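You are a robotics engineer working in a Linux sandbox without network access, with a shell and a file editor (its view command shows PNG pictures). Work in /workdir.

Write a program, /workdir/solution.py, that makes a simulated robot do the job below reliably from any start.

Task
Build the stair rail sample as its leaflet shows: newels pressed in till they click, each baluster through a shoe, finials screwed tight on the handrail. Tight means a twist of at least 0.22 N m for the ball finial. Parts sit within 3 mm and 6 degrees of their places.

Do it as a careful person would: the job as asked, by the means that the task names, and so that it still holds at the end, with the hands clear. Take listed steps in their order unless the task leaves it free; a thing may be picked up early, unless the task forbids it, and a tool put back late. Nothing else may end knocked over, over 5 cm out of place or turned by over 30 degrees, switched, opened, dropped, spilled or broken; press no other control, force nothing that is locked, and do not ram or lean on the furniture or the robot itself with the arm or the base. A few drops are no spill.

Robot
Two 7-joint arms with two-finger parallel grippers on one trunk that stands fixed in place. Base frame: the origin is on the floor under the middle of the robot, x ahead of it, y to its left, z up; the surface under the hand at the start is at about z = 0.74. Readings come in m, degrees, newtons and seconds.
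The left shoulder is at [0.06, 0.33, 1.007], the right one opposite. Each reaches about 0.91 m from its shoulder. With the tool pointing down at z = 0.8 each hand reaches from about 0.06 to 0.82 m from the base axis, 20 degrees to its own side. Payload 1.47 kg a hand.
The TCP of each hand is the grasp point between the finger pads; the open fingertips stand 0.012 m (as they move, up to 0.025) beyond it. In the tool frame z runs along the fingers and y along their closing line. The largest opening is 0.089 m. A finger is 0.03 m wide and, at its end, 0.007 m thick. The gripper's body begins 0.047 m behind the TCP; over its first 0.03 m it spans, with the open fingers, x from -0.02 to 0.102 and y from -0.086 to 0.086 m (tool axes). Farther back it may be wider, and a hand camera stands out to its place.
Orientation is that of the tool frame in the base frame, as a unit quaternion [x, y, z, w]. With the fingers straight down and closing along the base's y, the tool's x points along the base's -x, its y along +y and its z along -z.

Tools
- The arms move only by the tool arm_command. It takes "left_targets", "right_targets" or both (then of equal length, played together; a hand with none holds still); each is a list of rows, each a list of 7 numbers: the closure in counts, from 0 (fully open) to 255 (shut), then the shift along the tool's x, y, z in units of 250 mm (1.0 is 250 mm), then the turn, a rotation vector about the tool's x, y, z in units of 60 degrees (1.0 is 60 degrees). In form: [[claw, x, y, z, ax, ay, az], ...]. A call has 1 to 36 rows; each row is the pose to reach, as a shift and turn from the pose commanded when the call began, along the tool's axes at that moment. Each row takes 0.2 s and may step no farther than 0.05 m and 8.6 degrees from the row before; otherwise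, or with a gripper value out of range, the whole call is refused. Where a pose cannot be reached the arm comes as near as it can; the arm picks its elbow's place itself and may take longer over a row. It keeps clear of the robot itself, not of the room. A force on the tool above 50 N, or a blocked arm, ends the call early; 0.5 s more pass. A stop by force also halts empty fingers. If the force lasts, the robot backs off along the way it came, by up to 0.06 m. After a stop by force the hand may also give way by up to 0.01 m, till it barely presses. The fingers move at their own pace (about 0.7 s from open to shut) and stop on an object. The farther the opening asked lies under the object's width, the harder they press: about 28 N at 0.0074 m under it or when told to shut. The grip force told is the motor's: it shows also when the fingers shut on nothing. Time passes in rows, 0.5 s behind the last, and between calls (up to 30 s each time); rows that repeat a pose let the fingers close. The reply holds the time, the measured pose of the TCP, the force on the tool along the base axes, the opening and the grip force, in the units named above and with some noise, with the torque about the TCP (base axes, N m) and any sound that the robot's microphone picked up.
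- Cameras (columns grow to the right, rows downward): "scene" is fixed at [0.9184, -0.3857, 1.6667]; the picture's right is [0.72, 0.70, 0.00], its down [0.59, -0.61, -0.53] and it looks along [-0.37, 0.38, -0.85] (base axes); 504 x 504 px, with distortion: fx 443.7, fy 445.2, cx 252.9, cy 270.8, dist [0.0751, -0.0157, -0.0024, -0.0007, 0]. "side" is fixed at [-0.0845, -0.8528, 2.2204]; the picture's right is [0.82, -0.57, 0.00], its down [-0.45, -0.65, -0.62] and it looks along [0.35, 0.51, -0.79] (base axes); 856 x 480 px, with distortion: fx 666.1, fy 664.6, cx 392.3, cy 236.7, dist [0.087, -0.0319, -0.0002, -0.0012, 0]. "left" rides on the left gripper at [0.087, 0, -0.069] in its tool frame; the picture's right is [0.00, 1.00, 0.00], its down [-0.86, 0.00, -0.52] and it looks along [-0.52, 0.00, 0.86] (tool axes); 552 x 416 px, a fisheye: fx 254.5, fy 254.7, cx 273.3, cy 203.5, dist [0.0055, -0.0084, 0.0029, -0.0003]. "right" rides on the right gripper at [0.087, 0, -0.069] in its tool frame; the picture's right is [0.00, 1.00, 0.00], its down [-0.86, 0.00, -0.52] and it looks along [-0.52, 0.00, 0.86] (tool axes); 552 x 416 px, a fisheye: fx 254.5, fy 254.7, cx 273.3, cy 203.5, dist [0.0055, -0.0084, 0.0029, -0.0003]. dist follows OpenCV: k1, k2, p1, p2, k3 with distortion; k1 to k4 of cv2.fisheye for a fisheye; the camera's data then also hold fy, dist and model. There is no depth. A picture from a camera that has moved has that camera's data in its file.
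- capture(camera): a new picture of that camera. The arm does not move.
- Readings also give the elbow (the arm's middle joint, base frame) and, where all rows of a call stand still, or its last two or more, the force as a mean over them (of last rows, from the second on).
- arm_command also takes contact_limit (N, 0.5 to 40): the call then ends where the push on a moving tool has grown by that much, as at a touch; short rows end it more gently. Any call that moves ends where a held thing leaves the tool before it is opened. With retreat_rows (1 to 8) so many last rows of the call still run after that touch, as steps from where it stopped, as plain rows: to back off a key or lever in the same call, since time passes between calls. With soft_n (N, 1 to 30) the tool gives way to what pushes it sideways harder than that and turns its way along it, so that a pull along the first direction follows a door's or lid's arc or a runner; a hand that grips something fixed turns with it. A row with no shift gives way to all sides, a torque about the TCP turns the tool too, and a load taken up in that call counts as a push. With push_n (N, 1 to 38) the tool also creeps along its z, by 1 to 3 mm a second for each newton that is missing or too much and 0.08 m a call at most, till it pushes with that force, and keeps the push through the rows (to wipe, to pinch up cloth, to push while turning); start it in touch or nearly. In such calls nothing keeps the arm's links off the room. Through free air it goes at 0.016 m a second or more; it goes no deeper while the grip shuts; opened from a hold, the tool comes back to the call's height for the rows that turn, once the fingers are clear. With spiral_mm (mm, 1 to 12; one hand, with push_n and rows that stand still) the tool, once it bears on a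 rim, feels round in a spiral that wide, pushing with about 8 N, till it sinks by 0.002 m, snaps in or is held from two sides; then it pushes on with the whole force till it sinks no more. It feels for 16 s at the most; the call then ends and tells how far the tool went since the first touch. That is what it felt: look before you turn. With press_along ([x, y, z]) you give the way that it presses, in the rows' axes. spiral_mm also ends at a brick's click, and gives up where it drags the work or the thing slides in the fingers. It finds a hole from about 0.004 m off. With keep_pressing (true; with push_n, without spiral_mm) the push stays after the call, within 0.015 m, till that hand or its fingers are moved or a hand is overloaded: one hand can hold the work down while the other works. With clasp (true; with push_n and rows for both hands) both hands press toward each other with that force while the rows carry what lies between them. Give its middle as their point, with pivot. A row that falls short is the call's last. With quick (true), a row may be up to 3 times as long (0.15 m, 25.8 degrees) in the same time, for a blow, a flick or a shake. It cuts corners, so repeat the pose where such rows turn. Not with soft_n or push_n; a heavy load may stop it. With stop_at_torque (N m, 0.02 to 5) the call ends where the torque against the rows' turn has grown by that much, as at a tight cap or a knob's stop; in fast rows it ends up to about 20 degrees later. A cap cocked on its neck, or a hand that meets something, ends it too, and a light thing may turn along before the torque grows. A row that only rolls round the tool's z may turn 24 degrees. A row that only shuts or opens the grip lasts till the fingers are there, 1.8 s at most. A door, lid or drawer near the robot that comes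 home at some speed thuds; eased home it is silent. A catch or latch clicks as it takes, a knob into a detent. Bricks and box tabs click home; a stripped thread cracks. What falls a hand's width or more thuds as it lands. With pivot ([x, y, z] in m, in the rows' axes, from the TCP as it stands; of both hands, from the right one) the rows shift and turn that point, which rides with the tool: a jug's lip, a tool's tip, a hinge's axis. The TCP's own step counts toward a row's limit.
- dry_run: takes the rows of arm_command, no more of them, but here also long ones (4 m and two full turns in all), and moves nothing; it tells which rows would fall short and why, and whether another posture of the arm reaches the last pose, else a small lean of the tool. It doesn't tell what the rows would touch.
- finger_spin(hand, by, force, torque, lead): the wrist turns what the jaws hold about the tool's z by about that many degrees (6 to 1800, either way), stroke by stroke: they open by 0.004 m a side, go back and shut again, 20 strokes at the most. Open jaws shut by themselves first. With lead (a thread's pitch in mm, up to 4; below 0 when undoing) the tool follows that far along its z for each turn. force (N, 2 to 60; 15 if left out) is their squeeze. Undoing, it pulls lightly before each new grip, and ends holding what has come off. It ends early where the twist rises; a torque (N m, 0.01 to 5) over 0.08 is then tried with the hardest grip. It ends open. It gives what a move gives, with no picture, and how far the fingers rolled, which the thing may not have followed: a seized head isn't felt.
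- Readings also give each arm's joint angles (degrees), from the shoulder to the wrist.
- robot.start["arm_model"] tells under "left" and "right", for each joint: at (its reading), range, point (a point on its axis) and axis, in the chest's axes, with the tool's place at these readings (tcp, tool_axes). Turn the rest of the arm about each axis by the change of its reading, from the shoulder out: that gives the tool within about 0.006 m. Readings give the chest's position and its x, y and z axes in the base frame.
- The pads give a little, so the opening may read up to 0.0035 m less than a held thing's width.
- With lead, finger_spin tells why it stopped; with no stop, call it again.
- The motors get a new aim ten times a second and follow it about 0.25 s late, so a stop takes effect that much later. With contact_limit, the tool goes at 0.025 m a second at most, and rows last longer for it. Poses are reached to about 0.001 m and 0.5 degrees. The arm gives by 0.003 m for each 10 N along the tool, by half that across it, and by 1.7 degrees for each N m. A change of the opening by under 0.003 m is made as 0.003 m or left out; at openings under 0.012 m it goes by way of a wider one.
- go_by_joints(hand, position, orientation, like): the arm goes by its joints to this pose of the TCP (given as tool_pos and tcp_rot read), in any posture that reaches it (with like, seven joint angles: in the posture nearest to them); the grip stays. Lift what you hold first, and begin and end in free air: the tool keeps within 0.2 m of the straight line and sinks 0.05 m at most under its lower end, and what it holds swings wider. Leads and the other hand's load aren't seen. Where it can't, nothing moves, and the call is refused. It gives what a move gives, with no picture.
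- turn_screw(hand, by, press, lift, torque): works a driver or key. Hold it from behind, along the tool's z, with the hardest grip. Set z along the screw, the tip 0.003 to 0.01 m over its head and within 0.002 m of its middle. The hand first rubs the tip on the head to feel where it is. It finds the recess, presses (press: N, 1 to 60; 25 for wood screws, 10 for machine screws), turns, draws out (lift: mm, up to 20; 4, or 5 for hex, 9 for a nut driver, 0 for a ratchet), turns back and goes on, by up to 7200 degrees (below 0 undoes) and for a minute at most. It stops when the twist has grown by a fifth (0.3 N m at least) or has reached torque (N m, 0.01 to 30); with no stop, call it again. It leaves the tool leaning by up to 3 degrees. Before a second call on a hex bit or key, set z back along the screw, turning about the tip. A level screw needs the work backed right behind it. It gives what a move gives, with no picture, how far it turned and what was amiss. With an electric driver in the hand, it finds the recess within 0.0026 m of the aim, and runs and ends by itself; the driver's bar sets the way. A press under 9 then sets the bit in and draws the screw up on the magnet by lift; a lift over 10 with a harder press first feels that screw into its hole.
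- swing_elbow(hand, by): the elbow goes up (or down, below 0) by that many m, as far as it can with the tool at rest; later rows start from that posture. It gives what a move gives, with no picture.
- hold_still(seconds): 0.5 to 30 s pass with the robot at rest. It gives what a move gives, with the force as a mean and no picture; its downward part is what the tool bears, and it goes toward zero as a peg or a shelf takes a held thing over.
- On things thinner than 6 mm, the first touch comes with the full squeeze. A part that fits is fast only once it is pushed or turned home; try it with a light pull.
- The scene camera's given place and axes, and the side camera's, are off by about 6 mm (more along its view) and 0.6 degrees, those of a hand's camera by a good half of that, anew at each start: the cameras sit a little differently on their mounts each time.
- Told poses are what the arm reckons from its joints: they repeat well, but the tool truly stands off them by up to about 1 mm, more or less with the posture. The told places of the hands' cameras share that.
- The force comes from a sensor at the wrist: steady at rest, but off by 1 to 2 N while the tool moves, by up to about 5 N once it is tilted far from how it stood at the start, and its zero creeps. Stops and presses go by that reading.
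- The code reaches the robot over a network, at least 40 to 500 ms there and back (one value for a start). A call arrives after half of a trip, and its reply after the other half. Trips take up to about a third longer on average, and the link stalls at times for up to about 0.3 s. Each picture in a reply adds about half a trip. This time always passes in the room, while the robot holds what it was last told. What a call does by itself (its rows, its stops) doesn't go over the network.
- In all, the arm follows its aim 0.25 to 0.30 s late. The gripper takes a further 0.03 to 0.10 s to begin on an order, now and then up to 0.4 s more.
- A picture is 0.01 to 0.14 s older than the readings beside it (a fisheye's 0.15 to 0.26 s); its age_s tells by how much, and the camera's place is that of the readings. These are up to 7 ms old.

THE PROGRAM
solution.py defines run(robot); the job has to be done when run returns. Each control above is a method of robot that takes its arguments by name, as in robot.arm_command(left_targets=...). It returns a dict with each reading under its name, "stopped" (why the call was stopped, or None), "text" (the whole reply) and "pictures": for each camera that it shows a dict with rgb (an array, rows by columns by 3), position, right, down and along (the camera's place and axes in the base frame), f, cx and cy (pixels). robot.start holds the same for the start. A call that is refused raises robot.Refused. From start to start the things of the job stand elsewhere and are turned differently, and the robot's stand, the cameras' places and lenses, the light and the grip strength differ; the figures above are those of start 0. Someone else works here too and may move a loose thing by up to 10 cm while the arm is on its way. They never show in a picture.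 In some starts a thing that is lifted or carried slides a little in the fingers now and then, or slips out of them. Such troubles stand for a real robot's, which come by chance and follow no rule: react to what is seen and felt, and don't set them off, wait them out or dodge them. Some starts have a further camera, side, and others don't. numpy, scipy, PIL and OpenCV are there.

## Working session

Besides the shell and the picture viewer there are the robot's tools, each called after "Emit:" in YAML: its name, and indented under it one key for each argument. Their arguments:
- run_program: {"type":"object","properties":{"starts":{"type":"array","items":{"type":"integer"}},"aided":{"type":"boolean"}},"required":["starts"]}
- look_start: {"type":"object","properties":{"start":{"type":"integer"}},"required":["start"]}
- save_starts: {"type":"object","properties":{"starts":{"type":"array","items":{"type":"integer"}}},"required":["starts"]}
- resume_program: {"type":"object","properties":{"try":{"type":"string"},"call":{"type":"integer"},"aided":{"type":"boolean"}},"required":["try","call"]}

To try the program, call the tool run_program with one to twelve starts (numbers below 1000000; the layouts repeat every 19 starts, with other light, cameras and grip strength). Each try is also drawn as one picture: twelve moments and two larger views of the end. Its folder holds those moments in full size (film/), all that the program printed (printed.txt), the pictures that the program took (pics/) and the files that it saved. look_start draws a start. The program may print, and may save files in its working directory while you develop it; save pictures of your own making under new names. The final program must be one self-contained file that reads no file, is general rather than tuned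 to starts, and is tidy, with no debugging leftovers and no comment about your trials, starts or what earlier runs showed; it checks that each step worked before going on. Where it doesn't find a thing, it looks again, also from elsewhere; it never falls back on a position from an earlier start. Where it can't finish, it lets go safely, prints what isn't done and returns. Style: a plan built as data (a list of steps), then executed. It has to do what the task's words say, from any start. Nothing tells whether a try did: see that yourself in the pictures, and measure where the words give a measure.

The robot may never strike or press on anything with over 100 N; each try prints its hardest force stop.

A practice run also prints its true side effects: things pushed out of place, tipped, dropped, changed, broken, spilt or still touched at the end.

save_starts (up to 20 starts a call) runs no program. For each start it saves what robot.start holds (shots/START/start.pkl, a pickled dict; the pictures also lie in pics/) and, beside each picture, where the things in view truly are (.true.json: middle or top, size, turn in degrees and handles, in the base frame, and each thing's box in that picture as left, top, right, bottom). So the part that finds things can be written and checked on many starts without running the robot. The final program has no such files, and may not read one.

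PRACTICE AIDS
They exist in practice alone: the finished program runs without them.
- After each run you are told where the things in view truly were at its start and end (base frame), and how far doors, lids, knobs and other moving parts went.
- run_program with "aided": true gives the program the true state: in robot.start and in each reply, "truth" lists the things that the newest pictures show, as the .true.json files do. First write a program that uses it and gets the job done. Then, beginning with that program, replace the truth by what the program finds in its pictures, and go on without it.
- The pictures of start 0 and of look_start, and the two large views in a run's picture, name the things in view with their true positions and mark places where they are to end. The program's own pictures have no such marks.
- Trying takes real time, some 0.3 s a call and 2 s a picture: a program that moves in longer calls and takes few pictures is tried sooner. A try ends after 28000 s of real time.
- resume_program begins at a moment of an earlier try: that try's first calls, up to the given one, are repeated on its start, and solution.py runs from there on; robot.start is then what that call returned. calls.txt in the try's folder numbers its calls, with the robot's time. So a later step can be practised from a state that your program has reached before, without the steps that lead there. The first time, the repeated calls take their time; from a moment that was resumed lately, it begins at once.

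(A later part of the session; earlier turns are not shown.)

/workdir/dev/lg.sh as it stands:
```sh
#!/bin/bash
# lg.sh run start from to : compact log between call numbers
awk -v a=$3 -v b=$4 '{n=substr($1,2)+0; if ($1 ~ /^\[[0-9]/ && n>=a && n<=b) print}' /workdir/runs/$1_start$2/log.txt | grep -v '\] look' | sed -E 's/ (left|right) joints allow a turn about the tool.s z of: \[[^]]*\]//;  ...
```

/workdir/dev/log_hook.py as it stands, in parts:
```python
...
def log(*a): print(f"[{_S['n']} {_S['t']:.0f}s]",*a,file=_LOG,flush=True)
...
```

```bash
cd /workdir; echo S5; dev/lg.sh 011 5 186 226 200; echo S14; dev/lg.sh 011 14 262 269 200
```

```text
S5
[186 407s] fit knuckle baluster moved [0.1 -0.17 0.25] 0.2deg share 0.30/139 vs truth [-0.33 -0.45 0.7 ] yaw -0.8 tilt 0.3/0
[186 407s] fit knuckle baluster moved [4.37 0.06 5.12] 5.6deg share 0.36/157 vs truth [3.94 -0.21 5.57] yaw -0.7 tilt 5.5/0
[186 407s] fit base moved [0.33 -0.05 0. ] 0.0deg share 0.67/457 vs truth [-1.49 -0.5 0.5 ] yaw -0.4 tilt 0.0/0
[186 407s] fit shoe rail moved [-0.23 -0.31 0. ] 0.1deg share 0.55/239 vs truth [-1.16 -0.25 -0.2 ] yaw 0.1 tilt 0.0/0
[186 407s] == lower right
[187 409s] arm r 1r c255 d[0.27 0.76 -0.02] a0.7 p [473.1 -61.5 1019.2] F [0.0, 0.2, -1.6] w 0.0128 
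[188 417s] arm r 36r c255 d[6.07 0.05 70.25] a0.0 {'contact_limit': 6} p [473. -61.7 949.1] F [0.8, -0.1, -2.5] w 0.0128 
[189 421s] arm r 12r c255 d[2.02 0.02 23.42] a0.0 {'contact_limit': 6} p [472.9 -61.2 930.4] F [0.0, 0.2, -0.5] w 0.0128 STOP touch@12
[190 422s] arm r 1r c190 d[0. 0. 0.] a0.0 p [472.9 -61.1 930.4] F [-0.2, 0.1, -0.5] w 0.0232 
[191 424s] arm r 8r c190 d[0. 0. -70.] a0.0 p [479. -60.8 999.8] F [0.3, 0.2, -0.4] w 0.0232 
[193 426s] == inspect knuckle baluster
[193 426s] fit knuckle baluster moved [0.3 -0.21 0.25] 0.2deg share 0.48/104 vs truth [-0.69 -0.51 -0.25] yaw -0.1 tilt 0.0/0
[193 426s] fit knuckle baluster moved [1.79 -0.43 3.78] 1.2deg share 0.48/104 vs truth [0.8 -0.72 3.28] yaw -0.4 tilt 1.0/0
[193 426s] == build_in knuckle baluster
[193 426s] #### direct_move knuckle baluster 34 knuckle baluster right lean -25 -25 w 13/23 cost 1.4 from [383.97 -378.14 746. ] to [473.05 -129.06 748. ] 1s
[193 426s] == take right knuckle baluster
[194 429s] go_ r dJ13 J[8 0 -12 112 -4 93 -9] p [419.9 -375.3 989.3] F [-0.3, -0.4, -0.2] w 0.0232 
[196 431s] fit knuckle baluster moved [-0.31 -0.67 0.01] 0.3deg share 0.17/82 vs truth [-1.34 -0.81 -0.49] yaw 0.4 tilt 0.0/0
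[196 431s] TROUBLE in take the knuckle baluster is not where it was
[196 431s] TROUBLE in build_in the knuckle baluster is not where it was
[196 431s] == clear_hands
[196 431s] == search_for knuckle baluster
[197 435s] go_ r dJ1 J[-5 14 0 87 0 79 -155] p [606.7 -374. 1040.1] F [0.1, -0.1, -0.3] w 0.0232 
[198 437s] arm r 1r c0 d[0. 0. 0.] a0.0 p [606.4 -374. 1040.1] F [0.1, -0.1, -0.4] w 0.0888 
[201 442s] go_ r dJ1 J[3 20 -1 79 0 81 -73] p [634.7 -303. 1040.6] F [0.1, 0.2, -0.4] w 0.0888 
[204 446s] go_ r dJ3 J[0 -17 -2 122 -1 75 -91] p [450.1 -348.9 1040.4] F [0.1, -0.2, 0.0] w 0.0888 
[207 452s] go_ r dJ1 J[27 26 0 70 0 84 45] p [592.8 -55.2 1040. ] F [-0.3, 0.2, -0.4] w 0.0888 
[210 456s] go_ r dJ1 J[-8 13 -1 89 0 78 8] p [597. -417.1 1040.1] F [0.0, 0.2, -0.5] w 0.0888 
[213 460s] go_ r dJ2 J[4 26 -2 70 1 84 93] p [659.3 -301.4 1040.4] F [-0.1, 0.2, -0.5] w 0.0888 
[216 465s] go_ r dJ6 J[16 8 6 95 -1 77 92] p [547.2 -144.3 1040.2] F [0.3, 0.0, -0.2] w 0.0888 
[219 469s] go_ r dJ1 J[-10 -20 0 125 0 75 61] p [428.8 -392.5 1041.2] F [0.0, -0.4, -0.7] w 0.0888 
[221 471s] fit base moved [0.39 0.54 0. ] 0.1deg share 0.68/1857 vs truth [-1.1 0.04 0.5 ] yaw -0.3 tilt 0.0/0
[221 471s] fit leaflet moved [-0.04 -0.37 0. ] 0.0deg share 0.56/1055 
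[221 471s] fit handrail moved [-0.6 -0.02 0. ] 0.3deg share 0.70/732 vs truth [-1.04 0.25 0. ] yaw -0.1 tilt 0.0/0
[221 471s] fit newel stand moved [-1.25 -0.59 -0. ] 0.1deg share 0.77/415 
[221 471s] fit oak newel moved [-0.76 -0.13 0. ] 0.4deg share 0.48/511 vs truth [0.92 0.68 0. ] yaw 38.0 tilt 90.0/90
[221 471s] fit rack moved [0.18 -0.19 0. ] 0.0deg share 0.70/955 
[221 471s] fit twisted baluster moved [-0.07 0. -0. ] 0.3deg share 0.62/426 vs truth [-1.3 0.08 -0.5 ] yaw -0.1 tilt 0.0/0
[221 471s] fit white newel moved [-1.31 -0.69 0. ] 0.2deg share 0.58/980 vs truth [-0.15 0.03 0. ] yaw 15.0 tilt 90.0/90
[221 471s] fit oak skirt moved [-0.82 0.76 0. ] 0.3deg share 0.60/162 vs truth [0.18 1.56 0. ] yaw -0.2 tilt 0.0/0
[221 471s] fit white skirt moved [-1.64 -0.27 0. ] 0.2deg share 0.63/349 vs truth [-0.11 0.93 0. ] yaw -0.2 tilt 0.0/0
[221 471s] fit finial moved [0.8 -1.51 0. ] 0.0deg share 0.66/241 vs truth [265.36 -415.61 -0.09] yaw 31.2 tilt 0.0/0
[221 471s] fit finial moved [1.26 2.56 0. ] 0.0deg share 0.54/76 vs truth [-0.53 0.14 -0.09] yaw 0.1 tilt 0.0/0
[221 471s] == build_in knuckle baluster
[221 471s] #### direct_move knuckle baluster 34 knuckle baluster right lean -25 -25 w 13/23 cost 1.4 from [384.05 -377.92 746. ] to [473.05 -129.06 748. ] 1s
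[221 471s] == take right knuckle baluster
[222 475s] arm r 1r c190 d[0. 0. 0.] a0.0 p [428. -393.2 1041.1] F [-0.1, 0.1, -0.6] w 0.0228 
[223 478s] go_ r dJ3 J[-2 0 -2 112 -4 93 -9] p [420. -374.2 990.5] F [-0.6, -0.7, 0.1] w 0.0228 
[225 479s] fit knuckle baluster moved [-1.65 -0.76 0.25] 0.3deg share 0.15/85 vs truth [-2.6 -0.68 -0.25] yaw -0.1 tilt 0.0/0
[225 479s] TROUBLE in take the knuckle baluster is not where it was
[225 479s] TROUBLE in build_in the knuckle baluster is not where it was
[225 479s] == clear_hands
[225 479s] == search_for knuckle baluster
[226 482s] go_ r dJ1 J[1 20 1 79 0 81 -70] p [635.3 -318.4 1039.9] F [0.2, 0.3, -1.1] w 0.0228 
S14
[262 460s] arm r 12r c255 d[0.03 0.07 23.76] a0.0 {'contact_limit': 6} p [461.3 -59.9 934.9] F [-0.5, -0.3, 0.6] w 0.0127 STOP touch@12
[263 461s] arm r 1r c190 d[0. 0. 0.] a0.0 p [460.4 -60.4 934.9] F [-0.4, -0.6, 1.0] w 0.0231 
[264 463s] arm r 7r c190 d[0. 0. -70.] a0.0 p [460.8 -60.4 1005. ] F [-0.7, -0.7, 0.5] w 0.0231 
[266 464s] == inspect knuckle baluster
[266 464s] fit knuckle baluster moved [0.15 0.46 0.01] 0.2deg share 0.29/94 vs truth [0.69 0.1 -0.49] yaw 0.3 tilt 0.0/0
[266 464s] fit knuckle baluster moved [0.96 1.82 4.54] 2.7deg share 0.25/100 vs truth [1.5 1.45 4.04] yaw -1.9 tilt 1.7/0
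[266 464s] == build_in knuckle baluster
[266 464s] #### direct_move knuckle baluster 34 knuckle baluster right lean -25 -25 w 13/23 cost 1.5 from [396.47 -363.28 746. ] to [464.29 6.82 748. ] 1s
[266 464s] == take right knuckle baluster
[267 467s] go_ r dJ10 J[9 0 -9 111 -6 93 -13] p [430.1 -354.1 991.2] F [0.0, -1.4, 1.3] M [0.21, -0.09, -0.09] w 0.0231 
[269 468s] fit knuckle baluster moved [-0.77 -0.66 0.21] 0.4deg share 0.20/83 vs truth [-0.3 -1.94 -0.29] yaw 0.2 tilt 0.0/0
[269 468s] TROUBLE in take the knuckle baluster is not where it was
[269 468s] TROUBLE in build_in the knuckle baluster is not where it was
[269 468s] == clear_hands
[269 468s] == search_for knuckle baluster
```

```bash
cd /workdir; echo S7; dev/lg.sh 011 7 396 415 200; dev/lg.sh 011 7 478 488 200; echo S1; dev/lg.sh 011 1 372 385 200
```

```text
S7
[397 718s] fit base moved [-0.34 -1.89 0. ] 0.2deg share 0.66/306 vs truth [-0.43 -0.99 0.5 ] yaw -0.0 tilt 0.0/0
[397 718s] fit oak newel moved [-0.6 -0.05 0. ] 0.3deg share 0.55/237 vs truth [0.14 -1.35 -0.5 ] yaw 0.4 tilt 0.0/0
[397 718s] fit white newel moved [0.81 -1.1 0. ] 0.4deg share 0.66/136 vs truth [0.83 -1.19 -0.5 ] yaw -0.5 tilt 0.0/0
[397 718s] == take right handrail
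[398 720s] arm r 1r c83 d[0. 0. 0.] a0.0 p [525.1 -189.6 1060.8] F [0.0, -0.3, 0.1] w 0.0597 
[399 723s] go_ r dJ1 J[18 -3 -8 114 -76 12 2] p [672.7 -197. 1172.1] F [-1.7, -1.8, 0.0] M [0.11, -0.09, 0.24] w 0.0597 
[400 725s] go_ r dJ8 J[4 -8 0 128 -150 -54 76] p [365.7 -190.9 977.9] F [-0.4, -0.8, 0.4] w 0.0597 
[401 727s] go_ r dJ1 J[1 9 -2 142 -136 -39 51] p [332.3 -190. 823.5] F [-0.1, -0.6, 0.7] w 0.0597 
[404 729s] go_ r dJ2 J[4 -2 -2 135 -147 -51 70] p [333.2 -189.1 914.8] F [-0.1, -0.5, 0.9] w 0.0597 
[405 732s] go_ r dJ0 J[47 3 0 135 -61 19 18] p [424.1 46.8 899.2] F [-1.1, -0.9, 0.4] w 0.0597 
[406 734s] go_ r dJ2 J[61 29 2 101 -1 50 -28] p [329.3 180.2 830.1] F [-0.3, -0.2, 0.4] w 0.0597 
[409 737s] go_ r dJ1 J[54 8 0 130 -4 47 -34] p [330.2 16.2 839.9] F [0.2, -0.3, 0.0] w 0.0597 
[411 738s] fit handrail moved [0.54 -1.44 0.03] 0.3deg share 0.78/475 vs truth [0.22 -1.61 0.03] yaw 0.2 tilt 0.0/0
[412 739s] arm r 1r c83 d[-1.22 0.53 -0.12] a0.3 p [330.9 15.3 839.6] F [0.0, -0.6, 0.5] w 0.0597 
[413 743s] arm r 18r c83 d[0. -0. 70.] a0.0 {'contact_limit': 8} p [330.5 9.3 769.8] F [0.6, -0.4, 0.8] w 0.0597 
[414 744s] arm r 1r c255 d[0. 0. 0.] a0.0 p [330.5 8.8 770.1] F [-0.7, 0.0, 0.7] M [0.46, 0.16, 0.01] w 0.0521 
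[415 746s] arm r 1r c83 d[0. 0. 0.] a0.0 p [331.3 9.1 770.2] F [0.5, -0.5, 0.1] w 0.0604 
[415 746s] TROUBLE in take the handrail is not where it was
[415 746s] TROUBLE in build_in the handrail is not where it was
[415 746s] == clear_hands
[478 833s] go_ r dJ1 J[42 -7 22 129 -40 34 8] p [341.6 116.9 1008. ] F [-0.7, -1.2, 0.1] w 0.06 
[479 835s] go_ r dJ1 J[61 29 1 101 -1 50 -28] p [330.1 178.7 830.4] F [0.2, 0.1, -0.1] w 0.06 
[482 837s] go_ r dJ1 J[54 8 -1 130 -4 47 -34] p [331. 15. 840.5] F [0.7, -0.3, 0.4] w 0.06 
[484 838s] fit handrail moved [0.43 -1.31 -0.22] 0.2deg share 0.80/475 vs truth [0.51 -1.36 -0.22] yaw 0.2 tilt 0.0/0
[485 839s] arm r 1r c83 d[-1.41 0.69 0.18] a0.2 p [331.7 14.1 840.2] F [0.2, -0.2, 0.2] w 0.06 
[486 844s] arm r 18r c83 d[0. 0. 70.] a0.0 {'contact_limit': 8} p [331.4 7.2 770.3] F [0.1, -0.6, 0.6] w 0.06 
[487 845s] arm r 1r c255 d[0. 0. 0.] a0.0 p [331.9 7.5 770.4] F [-0.9, -1.4, 1.2] M [0.14, 0.16, -0.04] w 0.0521 
[488 846s] arm r 1r c83 d[0. 0. 0.] a0.0 p [331.9 7.4 770.8] F [0.1, -0.4, 0.9] w 0.0604 
[488 846s] TROUBLE in take the handrail is not where it was
[488 846s] TROUBLE in build_in the handrail is not where it was
[488 846s] == clear_hands
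S1
[373 854s] go_ r dJ0 J[56 17 4 105 0 58 -29] p [333.4 139.4 910.8] F [0.2, -0.2, -0.1] w 0.0605 
[374 857s] go_ r dJ3 J[55 57 3 54 -3 69 -32] p [447.8 249.9 830.3] F [0.0, -0.3, 0.2] w 0.0605 
[377 861s] go_ r dJ0 J[53 38 4 79 -2 63 -32] p [415.8 199.5 872.4] F [0.0, -0.5, 0.2] w 0.0605 
[378 863s] go_ r dJ3 J[44 26 3 104 -2 50 -42] p [446.5 79.8 841. ] F [0.6, -0.1, 0.1] w 0.0605 
[380 864s] fit handrail moved [-1.23 -0.76 -0.35] 0.3deg share 0.77/451 vs truth [-0.86 -1.04 -0.35] yaw -0.0 tilt 0.0/0
[381 866s] arm r 1r c83 d[-0.38 -2.02 0.13] a0.3 p [444.8 79.1 839.7] F [0.8, -0.2, 0.0] w 0.0605 
[382 871s] arm r 18r c83 d[0. 0. 70.] a0.0 {'contact_limit': 8} p [444.9 79.5 770. ] F [0.6, -0.5, -0.1] w 0.0605 
[383 873s] arm r 1r c255 d[0. 0. 0.] a0.0 p [445. 79. 770.3] F [-0.4, 0.1, 0.7] w 0.0522 
[384 874s] arm r 1r c83 d[0. 0. 0.] a0.0 p [445. 79. 770.4] F [0.7, -0.5, 0.2] w 0.0605 
[384 874s] TROUBLE in take the handrail is not where it was
[384 874s] TROUBLE in build_in the handrail is not where it was
[384 874s] == clear_hands
[385 877s] arm r 7r c83 d[0. 0. -70.] a0.0 p [445.3 79.2 840.6] F [0.3, -0.5, -0.6] w 0.0605 
[385 877s] == search_for handrail
```

```bash
cd /workdir; cat > dev/stats.py <<'E'
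# stats.py run : per part, figures from the logs
import sys,glob,re,collections,numpy as np
np.set_printoptions(suppress=True,linewidth=220,precision=2)
D=collections.defaultdict(lambda:collections.defaultdict(list))
for run in sys.argv[2:]:
  for f in sorted(glob.glob(f'/workdir/runs/{int(run):03d}_start*/log.txt')):
    s=f.split('start')[1].split('/')[0];ctx=None;k=0;part=None
    for l in open(f):
        m=re.match(r'\[(\d+) (\d+)s\] (.*)',l)
        if not m: continue
        n,t,r=m.groups()
        if r.startswith('=='):
            w=r.split();ctx=w[1];k=0
            if ctx=='take': part=' '.join(w[3:])
            if ctx=='lower': D['lower'][part].append([s,int(n),0])
            continue
        if ctx=='lower' and 'contact_limit' in r: D['lower'][part][-1][2]+=1
        if ctx=='take' and re.match(r'arm . 1r c255 d\[ ?-?0\. +-?0\. +-?0\.\]',r): D['width'][part].append((s,n,float(re.search(r' w ([\d.]+)',r)[1])*1000))
        m=re.match(r'\s*fit (.*?) moved \[(.*?)\] ([\d.]+)deg share ([\d.]+)/(\d+)(?: vs truth \[(.*?)\] yaw (\S+) tilt (\S+)/(\S+))?',r)
        if m:
            name=m[1];k+=1
            D[f'{ctx}{k if ctx!="search_for" else ""}'][name].append((s,n,float(m[4]),int(m[5]),np.array(m[2].split(),float),float(m[3]),None if m[6] is None else np.array(m[6].split(),float),m[7],m[8],m[9]))
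what=sys.argv[1]
for name,L in D[what].items():
    if what=='width': print(name,sorted(round(x[2],1) for x in L));continue
    if what=='lower': print(name,len(L),[(s,n,c) for s,n,c in L if c>2]);continue
    sh=np.array([x[2] for x in L]);o=np.argsort(sh)
    print(f'{name:17s} n{len(L)} share',np.percentile(sh,[0,10,50,100]),'edges',np.percentile([x[3] for x in L],[0,50]),'moved',np.percentile([np.linalg.norm(x[4]) for x in L],[50,90,100]),'deg',np.percentile([x[5] for x in L],[50,100]),'low',[f'{L[i][0]}:{L[i][1]}={sh[i]}' for i in o[:4]])
E
for w in width lower take1 take2 take3 take4 inspect1 inspect2 search_for; do echo "--- $w"; python3 dev/stats.py $w 11; done; python3 dev/rv.py 1.5 80,60,470,400 2 11:5:196 11:14:269
```

```text
--- width
shoe rail [45.8, 45.9, 45.9, 46.0, 46.0, 46.0, 46.0, 46.0, 46.0, 46.0, 46.1, 46.1]
shoe [0.0, 0.0, 31.8, 31.8, 31.8, 31.8, 31.9, 31.9, 31.9, 31.9, 31.9, 31.9, 31.9, 31.9, 31.9, 31.9, 31.9, 31.9, 31.9, 31.9, 31.9, 31.9, 31.9, 31.9, 31.9, 31.9, 31.9, 31.9, 31.9, 32.0, 32.0, 32.0, 32.0, 32.0, 32.0, 32.0, 32.0, 32.0, 32.0, 32.0, 32.0, 32.0, 32.0, 32.0, 32.0, 32.0, 32.1, 32.1, 32.1, 45.1]
finial [33.1, 33.1, 33.2, 33.2, 33.3, 33.3, 33.3, 33.8, 33.9, 33.9, 34.0, 34.0, 34.0, 34.0, 34.0, 34.0, 34.0, 34.1, 34.1, 34.1, 34.1, 34.1, 34.1, 34.3, 34.3, 34.3, 34.3, 34.3, 34.3, 34.3, 34.3, 34.3, 34.4, 34.4, 34.4, 34.4, 34.5, 34.5, 34.6, 34.6, 34.6]
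oak skirt [58.7, 58.8, 58.8, 58.8, 58.8, 58.9, 58.9, 59.2, 59.2, 59.3]
twisted baluster [12.7, 12.7, 12.7, 12.7, 12.7, 12.7, 12.7, 12.7, 12.7, 12.8, 12.8, 12.8, 12.8, 12.8, 12.9, 12.9, 12.9, 12.9, 12.9, 12.9]
knuckle baluster [12.7, 12.7, 12.7, 12.7, 12.7, 12.7, 12.7, 12.7, 12.7, 12.8, 12.8, 12.8, 12.8, 12.8, 12.9, 12.9, 12.9, 12.9, 12.9, 12.9]
white newel [41.8, 42.0, 42.0, 42.0, 42.0, 42.0, 42.0, 42.2, 42.2, 42.2]
oak newel [41.8, 42.0, 42.0, 42.0, 42.0, 42.0, 42.0, 42.2, 42.2]
white skirt [58.7, 58.8, 58.8, 58.8, 58.9, 59.2, 59.2, 59.3, 59.3]
handrail [51.4, 51.5, 51.6, 51.6, 51.7, 51.7, 51.9, 52.0, 52.1, 52.1, 52.1, 52.1, 52.1, 52.1, 52.2]
--- lower
shoe rail 12 [('14', 48, 5)]
shoe 47 []
finial 41 [('10', 419, 3), ('2', 450, 3), ('6', 458, 3)]
oak skirt 10 [('0', 371, 3), ('1', 349, 3), ('10', 353, 3), ('13', 383, 3), ('15', 367, 3), ('2', 390, 3), ('6', 397, 3), ('7', 380, 3), ('9', 357, 3)]
twisted baluster 20 []
knuckle baluster 20 []
white newel 10 []
oak newel 9 [('10', 270, 13)]
white skirt 9 [('0', 345, 3), ('1', 325, 3), ('10', 331, 3), ('13', 358, 3), ('15', 344, 3), ('2', 366, 3), ('6', 374, 3), ('7', 358, 3), ('9', 331, 3)]
handrail 8 []
--- take1
shoe rail         n13 share [0.65 0.7  0.79 0.85] edges [290. 292.] moved [0.94 2.24 2.71] deg [0.1 0.2] low ['9:5=0.65', '3:5=0.69', '15:5=0.73', '10:5=0.74']
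shoe              n50 share [0.76 0.8  0.87 0.92] edges [53. 59.] moved [0.65 1.66 3.03] deg [0.2 0.7] low ['15:47=0.76', '10:88=0.78', '9:71=0.78', '3:89=0.78']
finial            n42 share [0.   0.54 0.65 0.76] edges [79.  95.5] moved [1.21 3.16 5.34] deg [0.2 1.4] low ['7:129=0.0', '15:448=0.51', '2:440=0.53', '15:149=0.53']
oak skirt         n10 share [0.49 0.54 0.6  0.63] edges [161.  236.5] moved [1.57 2.38 3.8 ] deg [0.1 0.2] low ['6:386=0.49', '2:378=0.54', '7:369=0.57', '9:346=0.58']
twisted baluster  n20 share [0.32 0.36 0.39 0.59] edges [69. 95.] moved [0.62 1.53 2.07] deg [0.7 2.1] low ['15:231=0.32', '5:157=0.34', '6:204=0.36', '0:171=0.37']
knuckle baluster  n32 share [0.15 0.15 0.4  0.55] edges [77.  95.5] moved [0.81 1.88 2.37] deg [0.35 1.1 ] low ['5:309=0.15', '5:338=0.15', '5:225=0.15', '5:251=0.15']
white newel       n10 share [0.38 0.4  0.56 0.79] edges [256. 418.] moved [1.42 2.06 2.26] deg [0.15 0.8 ] low ['0:254=0.38', '15:258=0.4', '6:288=0.48', '2:276=0.5']
oak newel         n9 share [0.39 0.45 0.5  0.53] edges [337. 368.] moved [1.32 2.41 3.15] deg [0.  0.3] low ['9:283=0.39', '10:258=0.46', '2:319=0.49', '0:296=0.49']
white skirt       n9 share [0.42 0.45 0.55 0.73] edges [181. 185.] moved [1.12 1.91 2.86] deg [0.3 1. ] low ['2:356=0.42', '15:333=0.46', '0:334=0.51', '7:347=0.51']
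handrail          n15 share [0.6  0.68 0.78 0.82] edges [414. 464.] moved [1.44 2.2  3.07] deg [0.2 0.3] low ['2:419=0.6', '15:401=0.68', '13:412=0.69', '9:389=0.72']
--- take2
shoe rail         n12 share [0.58 0.58 0.71 0.8 ] edges [205. 218.] moved [0.67 0.76 0.77] deg [0.1 0.2] low ['3:10=0.58', '9:10=0.58', '10:10=0.59', '13:10=0.64']
shoe              n48 share [0.38 0.52 0.62 0.71] edges [ 80. 106.] moved [0.7  1.05 1.48] deg [0.2 0.7] low ['10:93=0.38', '0:96=0.46', '15:52=0.47', '1:95=0.51']
finial            n41 share [0.29 0.31 0.38 0.52] edges [ 72. 138.] moved [0.78 1.07 1.88] deg [0.3 1.1] low ['15:134=0.29', '10:441=0.3', '13:152=0.31', '1:135=0.31']
oak skirt         n10 share [0.52 0.53 0.6  0.67] edges [ 64.  237.5] moved [0.94 1.46 1.81] deg [0.3 1.7] low ['6:391=0.52', '2:383=0.53', '0:156=0.54', '7:374=0.56']
twisted baluster  n20 share [0.22 0.28 0.33 0.42] edges [ 80. 110.] moved [0.6  0.91 1.04] deg [0.9 3. ] low ['0:176=0.22', '13:170=0.27', '1:157=0.28', '15:174=0.29']
knuckle baluster  n20 share [0.17 0.21 0.24 0.3 ] edges [ 70. 129.] moved [0.56 0.79 1.44] deg [0.4 1.5] low ['6:247=0.17', '1:195=0.18', '13:189=0.21', '1:176=0.21']
white newel       n10 share [0.39 0.42 0.52 0.69] edges [163. 349.] moved [0.71 1.64 2.41] deg [0.2 1.4] low ['0:259=0.39', '15:263=0.42', '6:293=0.46', '13:251=0.46']
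oak newel         n9 share [0.31 0.31 0.36 0.53] edges [232. 336.] moved [0.71 1.42 2.1 ] deg [0.1 0.3] low ['10:263=0.31', '6:331=0.31', '2:324=0.33', '0:301=0.33']
white skirt       n9 share [0.22 0.25 0.6  0.69] edges [116. 145.] moved [1.02 1.44 1.6 ] deg [0.4 1.3] low ['15:338=0.22', '2:361=0.26', '9:325=0.43', '1:320=0.54']
handrail          n8 share [0.76 0.78 0.81 0.83] edges [85. 95.] moved [0.76 1.34 1.82] deg [0.1 0.1] low ['2:424=0.76', '6:432=0.79', '1:437=0.81', '10:391=0.81']
--- take3
shoe rail         n12 share [0.59 0.59 0.68 0.72] edges [206. 219.] moved [0.15 0.22 0.33] deg [0.1 0.2] low ['15:15=0.59', '9:15=0.59', '3:15=0.63', '0:15=0.66']
shoe              n47 share [0.05 0.37 0.51 0.69] edges [ 77. 105.] moved [0.29 0.63 3.02] deg [0.2 1.5] low ['1:59=0.05', '15:79=0.31', '15:103=0.31', '15:36=0.33']
twisted baluster  n20 share [0.26 0.29 0.34 0.49] edges [ 91.  122.5] moved [0.44 1.05 1.62] deg [0.2 0.5] low ['0:180=0.26', '15:178=0.29', '9:164=0.29', '15:240=0.3']
knuckle baluster  n20 share [0.21 0.23 0.27 0.32] edges [105. 146.] moved [0.62 0.99 1.06] deg [0.2 0.5] low ['1:199=0.21', '9:207=0.21', '1:180=0.23', '13:194=0.24']
white newel       n9 share [0.54 0.56 0.64 0.69] edges [160. 354.] moved [0.18 0.5  1.36] deg [0.3 1. ] low ['9:253=0.54', '1:244=0.56', '2:286=0.58', '0:265=0.62']
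oak newel         n9 share [0.26 0.27 0.4  0.55] edges [230. 330.] moved [0.34 0.95 1.07] deg [0.4 0.9] low ['6:338=0.26', '10:270=0.27', '2:331=0.35', '7:322=0.39']
white skirt       n9 share [0.62 0.64 0.71 0.76] edges [116. 145.] moved [0.27 0.38 0.67] deg [0.2 0.4] low ['2:366=0.62', '7:358=0.64', '10:331=0.65', '6:374=0.7']
oak skirt         n9 share [0.55 0.58 0.61 0.69] edges [118. 146.] moved [0.18 0.49 0.82] deg [0.6 0.9] low ['9:357=0.55', '10:353=0.59', '6:397=0.59', '2:390=0.6']
handrail          n8 share [0.73 0.76 0.78 0.82] edges [85. 95.] moved [0.08 0.14 0.19] deg [0.1 0.1] low ['10:398=0.73', '9:399=0.77', '2:429=0.77', '15:411=0.77']
finial            n16 share [0.36 0.36 0.45 0.49] edges [137. 144.] moved [0.52 0.77 0.82] deg [0.1 0.3] low ['6:458=0.36', '15:458=0.36', '9:420=0.37', '2:450=0.39']
--- take4
shoe rail         n12 share [0.59 0.59 0.68 0.72] edges [206. 219.] moved [0.15 0.22 0.32] deg [0.1 0.3] low ['15:15=0.59', '9:15=0.59', '3:15=0.63', '0:15=0.66']
shoe              n47 share [0.32 0.4  0.52 0.74] edges [ 78. 105.] moved [0.57 1.86 6.89] deg [0.5 7.6] low ['15:103=0.32', '15:79=0.32', '6:81=0.35', '1:59=0.38']
twisted baluster  n20 share [0.27 0.3  0.33 0.52] edges [103. 145.] moved [ 8.24  9.33 10.84] deg [7.55 9.  ] low ['0:180=0.27', '1:161=0.3', '15:240=0.3', '15:178=0.3']
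knuckle baluster  n20 share [0.13 0.17 0.25 0.36] edges [129.  156.5] moved [5.67 7.97 9.91] deg [ 5.6 10.4] low ['0:219=0.13', '7:232=0.13', '9:207=0.17', '15:220=0.18']
white newel       n9 share [0.55 0.56 0.64 0.69] edges [160. 354.] moved [0.25 1.33 1.77] deg [0.3 0.9] low ['9:253=0.55', '1:244=0.56', '2:286=0.56', '7:279=0.64']
oak newel         n9 share [0.26 0.28 0.4  0.55] edges [230. 320.] moved [0.37 1.31 2.6 ] deg [0.4 4.3] low ['6:338=0.26', '10:270=0.29', '2:331=0.35', '7:322=0.39']
white skirt       n9 share [0.62 0.64 0.71 0.75] edges [114. 145.] moved [0.31 0.96 1.52] deg [0.2 3.5] low ['2:366=0.62', '10:331=0.64', '7:358=0.64', '6:374=0.7']
oak skirt         n9 share [0.57 0.59 0.61 0.69] edges [114. 146.] moved [0.36 1.31 2.75] deg [0.7 5.8] low ['9:357=0.57', '10:353=0.59', '6:397=0.59', '15:367=0.61']
handrail          n8 share [0.73 0.76 0.78 0.82] edges [85. 95.] moved [0.1  0.13 0.18] deg [0.1 0.2] low ['10:398=0.73', '9:399=0.77', '6:437=0.77', '2:429=0.77']
finial            n16 share [0.36 0.38 0.45 0.5 ] edges [134. 143.] moved [1.1  1.77 3.21] deg [0.55 1.6 ] low ['6:458=0.36', '9:420=0.37', '2:450=0.38', '15:458=0.38']
--- inspect1
shoe rail         n12 share [0.6  0.62 0.68 0.73] edges [290.  291.5] moved [1.2  1.58 1.82] deg [0.1 0.2] low ['15:21=0.6', '9:21=0.62', '3:21=0.63', '14:62=0.65']
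shoe              n47 share [0.44 0.59 0.73 0.84] edges [42. 58.] moved [0.87 1.28 1.63] deg [0.1 0.3] low ['15:64=0.44', '15:85=0.5', '0:107=0.55', '9:87=0.55']
twisted baluster  n20 share [0.23 0.32 0.42 0.53] edges [67. 90.] moved [0.68 0.9  1.19] deg [0.1 0.5] low ['9:171=0.23', '15:247=0.27', '1:168=0.33', '15:185=0.35']
knuckle baluster  n20 share [0.16 0.2  0.39 0.52] edges [73.  97.5] moved [0.51 0.82 0.95] deg [0.1 0.3] low ['10:189=0.16', '15:227=0.2', '7:239=0.2', '14:266=0.29']
white newel       n18 share [0.46 0.49 0.58 0.74] edges [252.  277.5] moved [1.14 1.91 2.29] deg [0.2 0.8] low ['2:307=0.46', '2:294=0.49', '9:272=0.49', '7:298=0.52']
oak newel         n18 share [0.31 0.37 0.46 0.59] edges [265.  323.5] moved [1.16 2.35 2.76] deg [0.15 0.6 ] low ['9:313=0.31', '6:358=0.37', '15:328=0.37', '0:329=0.38']
white skirt       n9 share [0.68 0.69 0.72 0.76] edges [143. 145.] moved [1.15 1.38 1.56] deg [0.5 0.8] low ['9:339=0.68', '7:366=0.69', '2:375=0.69', '0:353=0.71']
oak skirt         n9 share [0.41 0.41 0.53 0.64] edges [144. 147.] moved [0.85 1.26 1.83] deg [0.2 0.9] low ['0:379=0.41', '6:405=0.41', '13:391=0.45', '1:357=0.51']
handrail          n8 share [0.65 0.68 0.72 0.77] edges [161.  167.5] moved [0.56 0.84 1.15] deg [0.15 0.3 ] low ['1:449=0.65', '2:435=0.7', '10:404=0.71', '0:419=0.71']
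finial            n16 share [0.4  0.49 0.57 0.68] edges [78.  91.5] moved [1.01 1.73 2.11] deg [0.  0.1] low ['9:429=0.4', '15:467=0.48', '0:444=0.51', '6:471=0.56']
--- inspect2
shoe rail         n12 share [0.62 0.63 0.68 0.74] edges [289.  291.5] moved [1.41 1.75 1.96] deg [0.5 3. ] low ['15:21=0.62', '3:21=0.63', '9:21=0.64', '14:62=0.65']
shoe              n47 share [0.64 0.72 0.82 0.9 ] edges [40. 43.] moved [1.64 3.31 5.51] deg [1.2 3.6] low ['0:107=0.64', '15:109=0.64', '6:87=0.66', '15:42=0.71']
twisted baluster  n20 share [0.23 0.32 0.48 0.61] edges [71. 91.] moved [5.42 8.25 9.11] deg [2.15 6.  ] low ['9:171=0.23', '15:247=0.29', '1:168=0.32', '13:181=0.33']
knuckle baluster  n20 share [0.2  0.27 0.38 0.52] edges [ 85. 103.] moved [ 4.53  6.56 11.28] deg [1.85 2.7 ] low ['7:239=0.2', '14:266=0.25', '15:227=0.27', '10:189=0.27']
white newel       n18 share [0.48 0.51 0.6  0.74] edges [250.  278.5] moved [1.44 2.71 3.73] deg [0.4 1.1] low ['2:307=0.48', '2:294=0.51', '9:272=0.51', '7:298=0.55']
oak newel         n18 share [0.33 0.38 0.46 0.61] edges [262.  322.5] moved [1.47 2.38 3.02] deg [0.3 1.6] low ['9:313=0.33', '6:358=0.38', '15:328=0.38', '0:329=0.39']
white skirt       n9 share [0.68 0.7  0.73 0.77] edges [139. 145.] moved [1.82 2.2  2.44] deg [1.2 3.5] low ['7:366=0.68', '9:339=0.7', '2:375=0.71', '0:353=0.72']
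oak skirt         n9 share [0.33 0.39 0.54 0.64] edges [136. 145.] moved [1.16 3.65 6.73] deg [1. 2.] low ['13:391=0.33', '0:379=0.41', '6:405=0.42', '1:357=0.51']
handrail          n8 share [0.68 0.69 0.73 0.81] edges [160. 169.] moved [1.93 5.86 7.21] deg [0.85 2.7 ] low ['2:435=0.68', '1:449=0.7', '10:404=0.71', '0:419=0.72']
finial            n16 share [0.41 0.51 0.58 0.69] edges [76. 92.] moved [1.7  2.22 2.7 ] deg [1.25 5.  ] low ['9:429=0.41', '15:467=0.5', '0:444=0.51', '6:471=0.53']
--- search_for
base              n28 share [0.58 0.6  0.65 0.72] edges [1110.  1886.5] moved [1.11 2.45 3.98] deg [0.1 0.2] low ['7:699=0.58', '3:119=0.6', '7:515=0.6', '7:569=0.6']
leaflet           n28 share [0.56 0.58 0.62 0.7 ] edges [638. 933.] moved [0.72 1.32 2.15] deg [0.2 0.8] low ['5:221=0.56', '5:305=0.57', '5:276=0.58', '14:407=0.58']
newel stand       n28 share [0.7  0.71 0.75 0.82] edges [222. 746.] moved [0.81 1.91 2.21] deg [0.  0.4] low ['3:119=0.7', '14:294=0.71', '14:407=0.71', '14:117=0.71']
rack              n28 share [0.55 0.57 0.7  0.76] edges [175.  899.5] moved [0.3  1.89 1.97] deg [0.  0.5] low ['7:699=0.55', '7:623=0.57', '7:440=0.57', '7:569=0.57']
finial            n55 share [0.44 0.52 0.61 0.72] edges [ 26. 235.] moved [1.53 2.81 5.67] deg [0.  0.3] low ['5:276=0.44', '7:699=0.48', '7:440=0.5', '3:119=0.51']
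handrail          n20 share [0.64 0.67 0.7  0.8 ] edges [419.  716.5] moved [0.64 0.93 1.69] deg [0.1 0.3] low ['3:119=0.64', '14:294=0.65', '14:407=0.67', '14:378=0.68']
oak newel         n20 share [0.46 0.47 0.49 0.6 ] edges [174. 488.] moved [0.89 1.7  2.8 ] deg [0.3 0.7] low ['14:117=0.46', '5:305=0.46', '14:34=0.47', '14:320=0.48']
knuckle baluster  n20 share [0.41 0.5  0.68 0.77] edges [ 22. 151.] moved [0.77 1.72 2.11] deg [0.2 0.6] low ['3:214=0.41', '3:119=0.49', '3:119=0.5', '14:34=0.58']
twisted baluster  n30 share [0.5  0.62 0.69 0.84] edges [ 77. 391.] moved [0.29 1.37 1.76] deg [0.3 0.8] low ['3:119=0.5', '5:276=0.58', '2:58=0.61', '3:119=0.62']
white newel       n20 share [0.44 0.45 0.52 0.62] edges [ 78.  907.5] moved [1.49 2.34 2.61] deg [0.2 0.5] low ['3:119=0.44', '6:158=0.44', '7:156=0.45', '14:378=0.45']
oak skirt         n20 share [0.51 0.54 0.59 0.69] edges [  2.  168.5] moved [1.26 1.73 2.54] deg [0.2 0.9] low ['3:119=0.51', '5:247=0.52', '6:158=0.54', '7:156=0.55']
white skirt       n20 share [0.49 0.53 0.56 0.63] edges [ 58. 204.] moved [0.54 1.77 2.47] deg [0.1 0.5] low ['3:119=0.49', '14:320=0.53', '7:156=0.53', '14:407=0.55']
shoe              n13 share [0.   0.   0.89 0.94] edges [  0. 134.] moved [0.08 0.21 0.29] deg [0.  0.1] low ['3:214=0.0', '3:190=0.0', '3:169=0.0', '3:145=0.0']
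```

View /workdir/v/a.png

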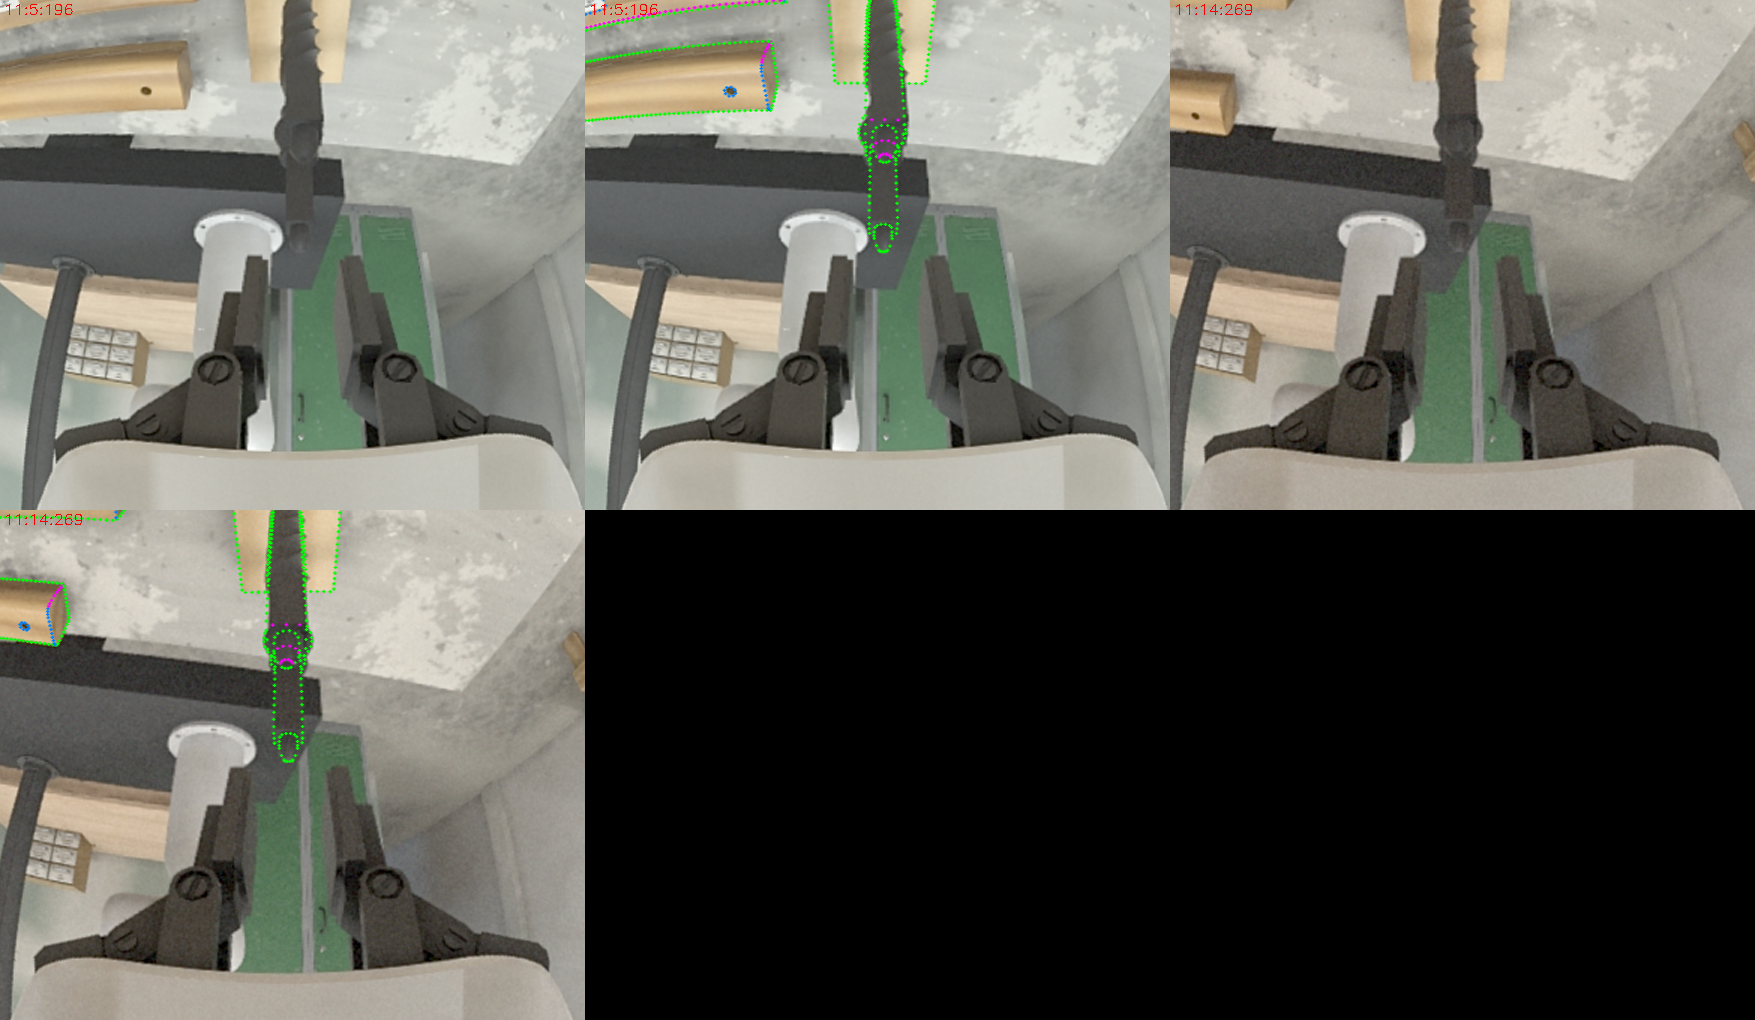

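```bash
cd /workdir; grep -h -A3 "fit .* baluster" runs/011_start0/log.txt | grep "fit .*baluster" | cut -c1-150 | head -24; python3 dev/rv.py 2.2 170,60,390,330 2 11:0:180 11:0:219 11:5:186 11:7:232
```

```text
[171 352s]    fit twisted baluster moved [ 0.55 -0.18  0.28] 0.8deg share 0.37/69 vs truth [-0.37 -1.36 -0.22] yaw 1.2 tilt 0.0/0
[176 361s]    fit twisted baluster moved [-0.33  0.37  0.16] 0.4deg share 0.22/80 vs truth [ 0.3   0.   -0.06] yaw -1.3 tilt 0.0/0
[180 367s]    fit twisted baluster moved [ 0.15 -0.03 -0.17] 0.2deg share 0.26/91 vs truth [-0.03 -0.43  0.21] yaw -0.3 tilt 0.2/0
[180 367s]    fit twisted baluster moved [ 5.24  0.14 -6.94] 7.1deg share 0.27/103 vs truth [ 5.06 -0.26 -6.56] yaw -0.3 tilt 7.2/0
[187 385s]    fit twisted baluster moved [ 0.14 -0.34  0.08] 0.0deg share 0.36/67 vs truth [-0.71 -1.88 -0.42] yaw -0.8 tilt 0.0/0
[187 385s]    fit twisted baluster moved [ 3.28  5.27 -5.01] 6.0deg share 0.43/71 vs truth [ 2.43  3.73 -5.51] yaw 2.2 tilt 5.2/0
[190 391s]    fit knuckle baluster moved [-0.51 -0.44  0.04] 0.6deg share 0.38/94 vs truth [-0.9  -0.86 -0.46] yaw 0.6 tilt 0.0/0
[195 400s]    fit knuckle baluster moved [ 0.26 -0.83  0.12] 0.5deg share 0.28/103 vs truth [-0.64 -1.69 -0.34] yaw 1.1 tilt 0.0/0
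[199 406s]    fit knuckle baluster moved [ 0.57 -0.07  0.14] 0.3deg share 0.27/118 vs truth [ 1.   -1.65  0.33] yaw 0.6 tilt 0.4/0
[199 406s]    fit knuckle baluster moved [4.21 0.09 0.86] 9.4deg share 0.26/129 vs truth [ 4.64 -1.49  1.04] yaw 0.6 tilt 9.5/0
[206 424s]    fit knuckle baluster moved [ 0.58  0.09 -0.04] 0.1deg share 0.35/91 vs truth [-0.55 -1.49 -0.54] yaw 0.1 tilt 0.0/0
[206 424s]    fit knuckle baluster moved [1.15 0.75 3.12] 1.1deg share 0.36/89 vs truth [ 0.02 -0.82  2.62] yaw 0.6 tilt 1.0/0
[209 429s]    fit knuckle baluster moved [-0.19 -0.65 -0.05] 0.6deg share 0.41/102 vs truth [-0.6  -1.06 -0.55] yaw -0.8 tilt 0.0/0
[214 437s]    fit knuckle baluster moved [ 0.09 -0.4   0.42] 0.1deg share 0.23/108 vs truth [-0.5  -1.46 -0.12] yaw -0.8 tilt 0.0/0
[219 444s]    fit knuckle baluster moved [ 0.07 -0.07  0.41] 0.0deg share 0.26/139 vs truth [-0.22 -1.35 -0.18] yaw -0.7 tilt 0.3/0
[219 444s]    fit knuckle baluster moved [ 9.83  0.89 -0.9 ] 7.8deg share 0.13/156 vs truth [ 9.54 -0.39 -1.49] yaw -0.7 tilt 7.6/0
[226 462s]    fit knuckle baluster moved [ 0.48 -0.02 -0.09] 0.1deg share 0.38/96 vs truth [-0.44 -1.44 -0.59] yaw -0.5 tilt 0.0/0
[226 462s]    fit knuckle baluster moved [ 0.5  -0.1   3.96] 1.9deg share 0.39/95 vs truth [-0.42 -1.52  3.46] yaw -0.4 tilt 1.9/0
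[229 468s]    fit twisted baluster moved [-1.08  0.01  0.07] 0.1deg share 0.57/97 vs truth [-0.76 -1.05 -0.43] yaw -0.2 tilt 0.0/0
[234 477s]    fit twisted baluster moved [ 0.24  0.   -0.06] 0.7deg share 0.36/119 vs truth [-0.52 -1.05 -0.5 ] yaw 0.6 tilt 0.0/0
[238 483s]    fit twisted baluster moved [ 0.29 -0.03 -0.11] 0.1deg share 0.31/128 vs truth [-0.12 -0.83 -0.49] yaw 0.9 tilt 0.1/0
[238 483s]    fit twisted baluster moved [ 6.36  0.36 -4.12] 9.0deg share 0.31/150 vs truth [ 5.96 -0.45 -4.49] yaw 0.9 tilt 9.1/0
[245 502s]    fit twisted baluster moved [0.44 0.75 0.07] 0.1deg share 0.42/93 vs truth [-0.5  -1.29 -0.43] yaw 0.3 tilt 0.0/0
[245 502s]    fit twisted baluster moved [-1.21  1.67  1.07] 2.0deg share 0.46/93 vs truth [-2.15 -0.36  0.57] yaw 0.9 tilt 1.9/0
```

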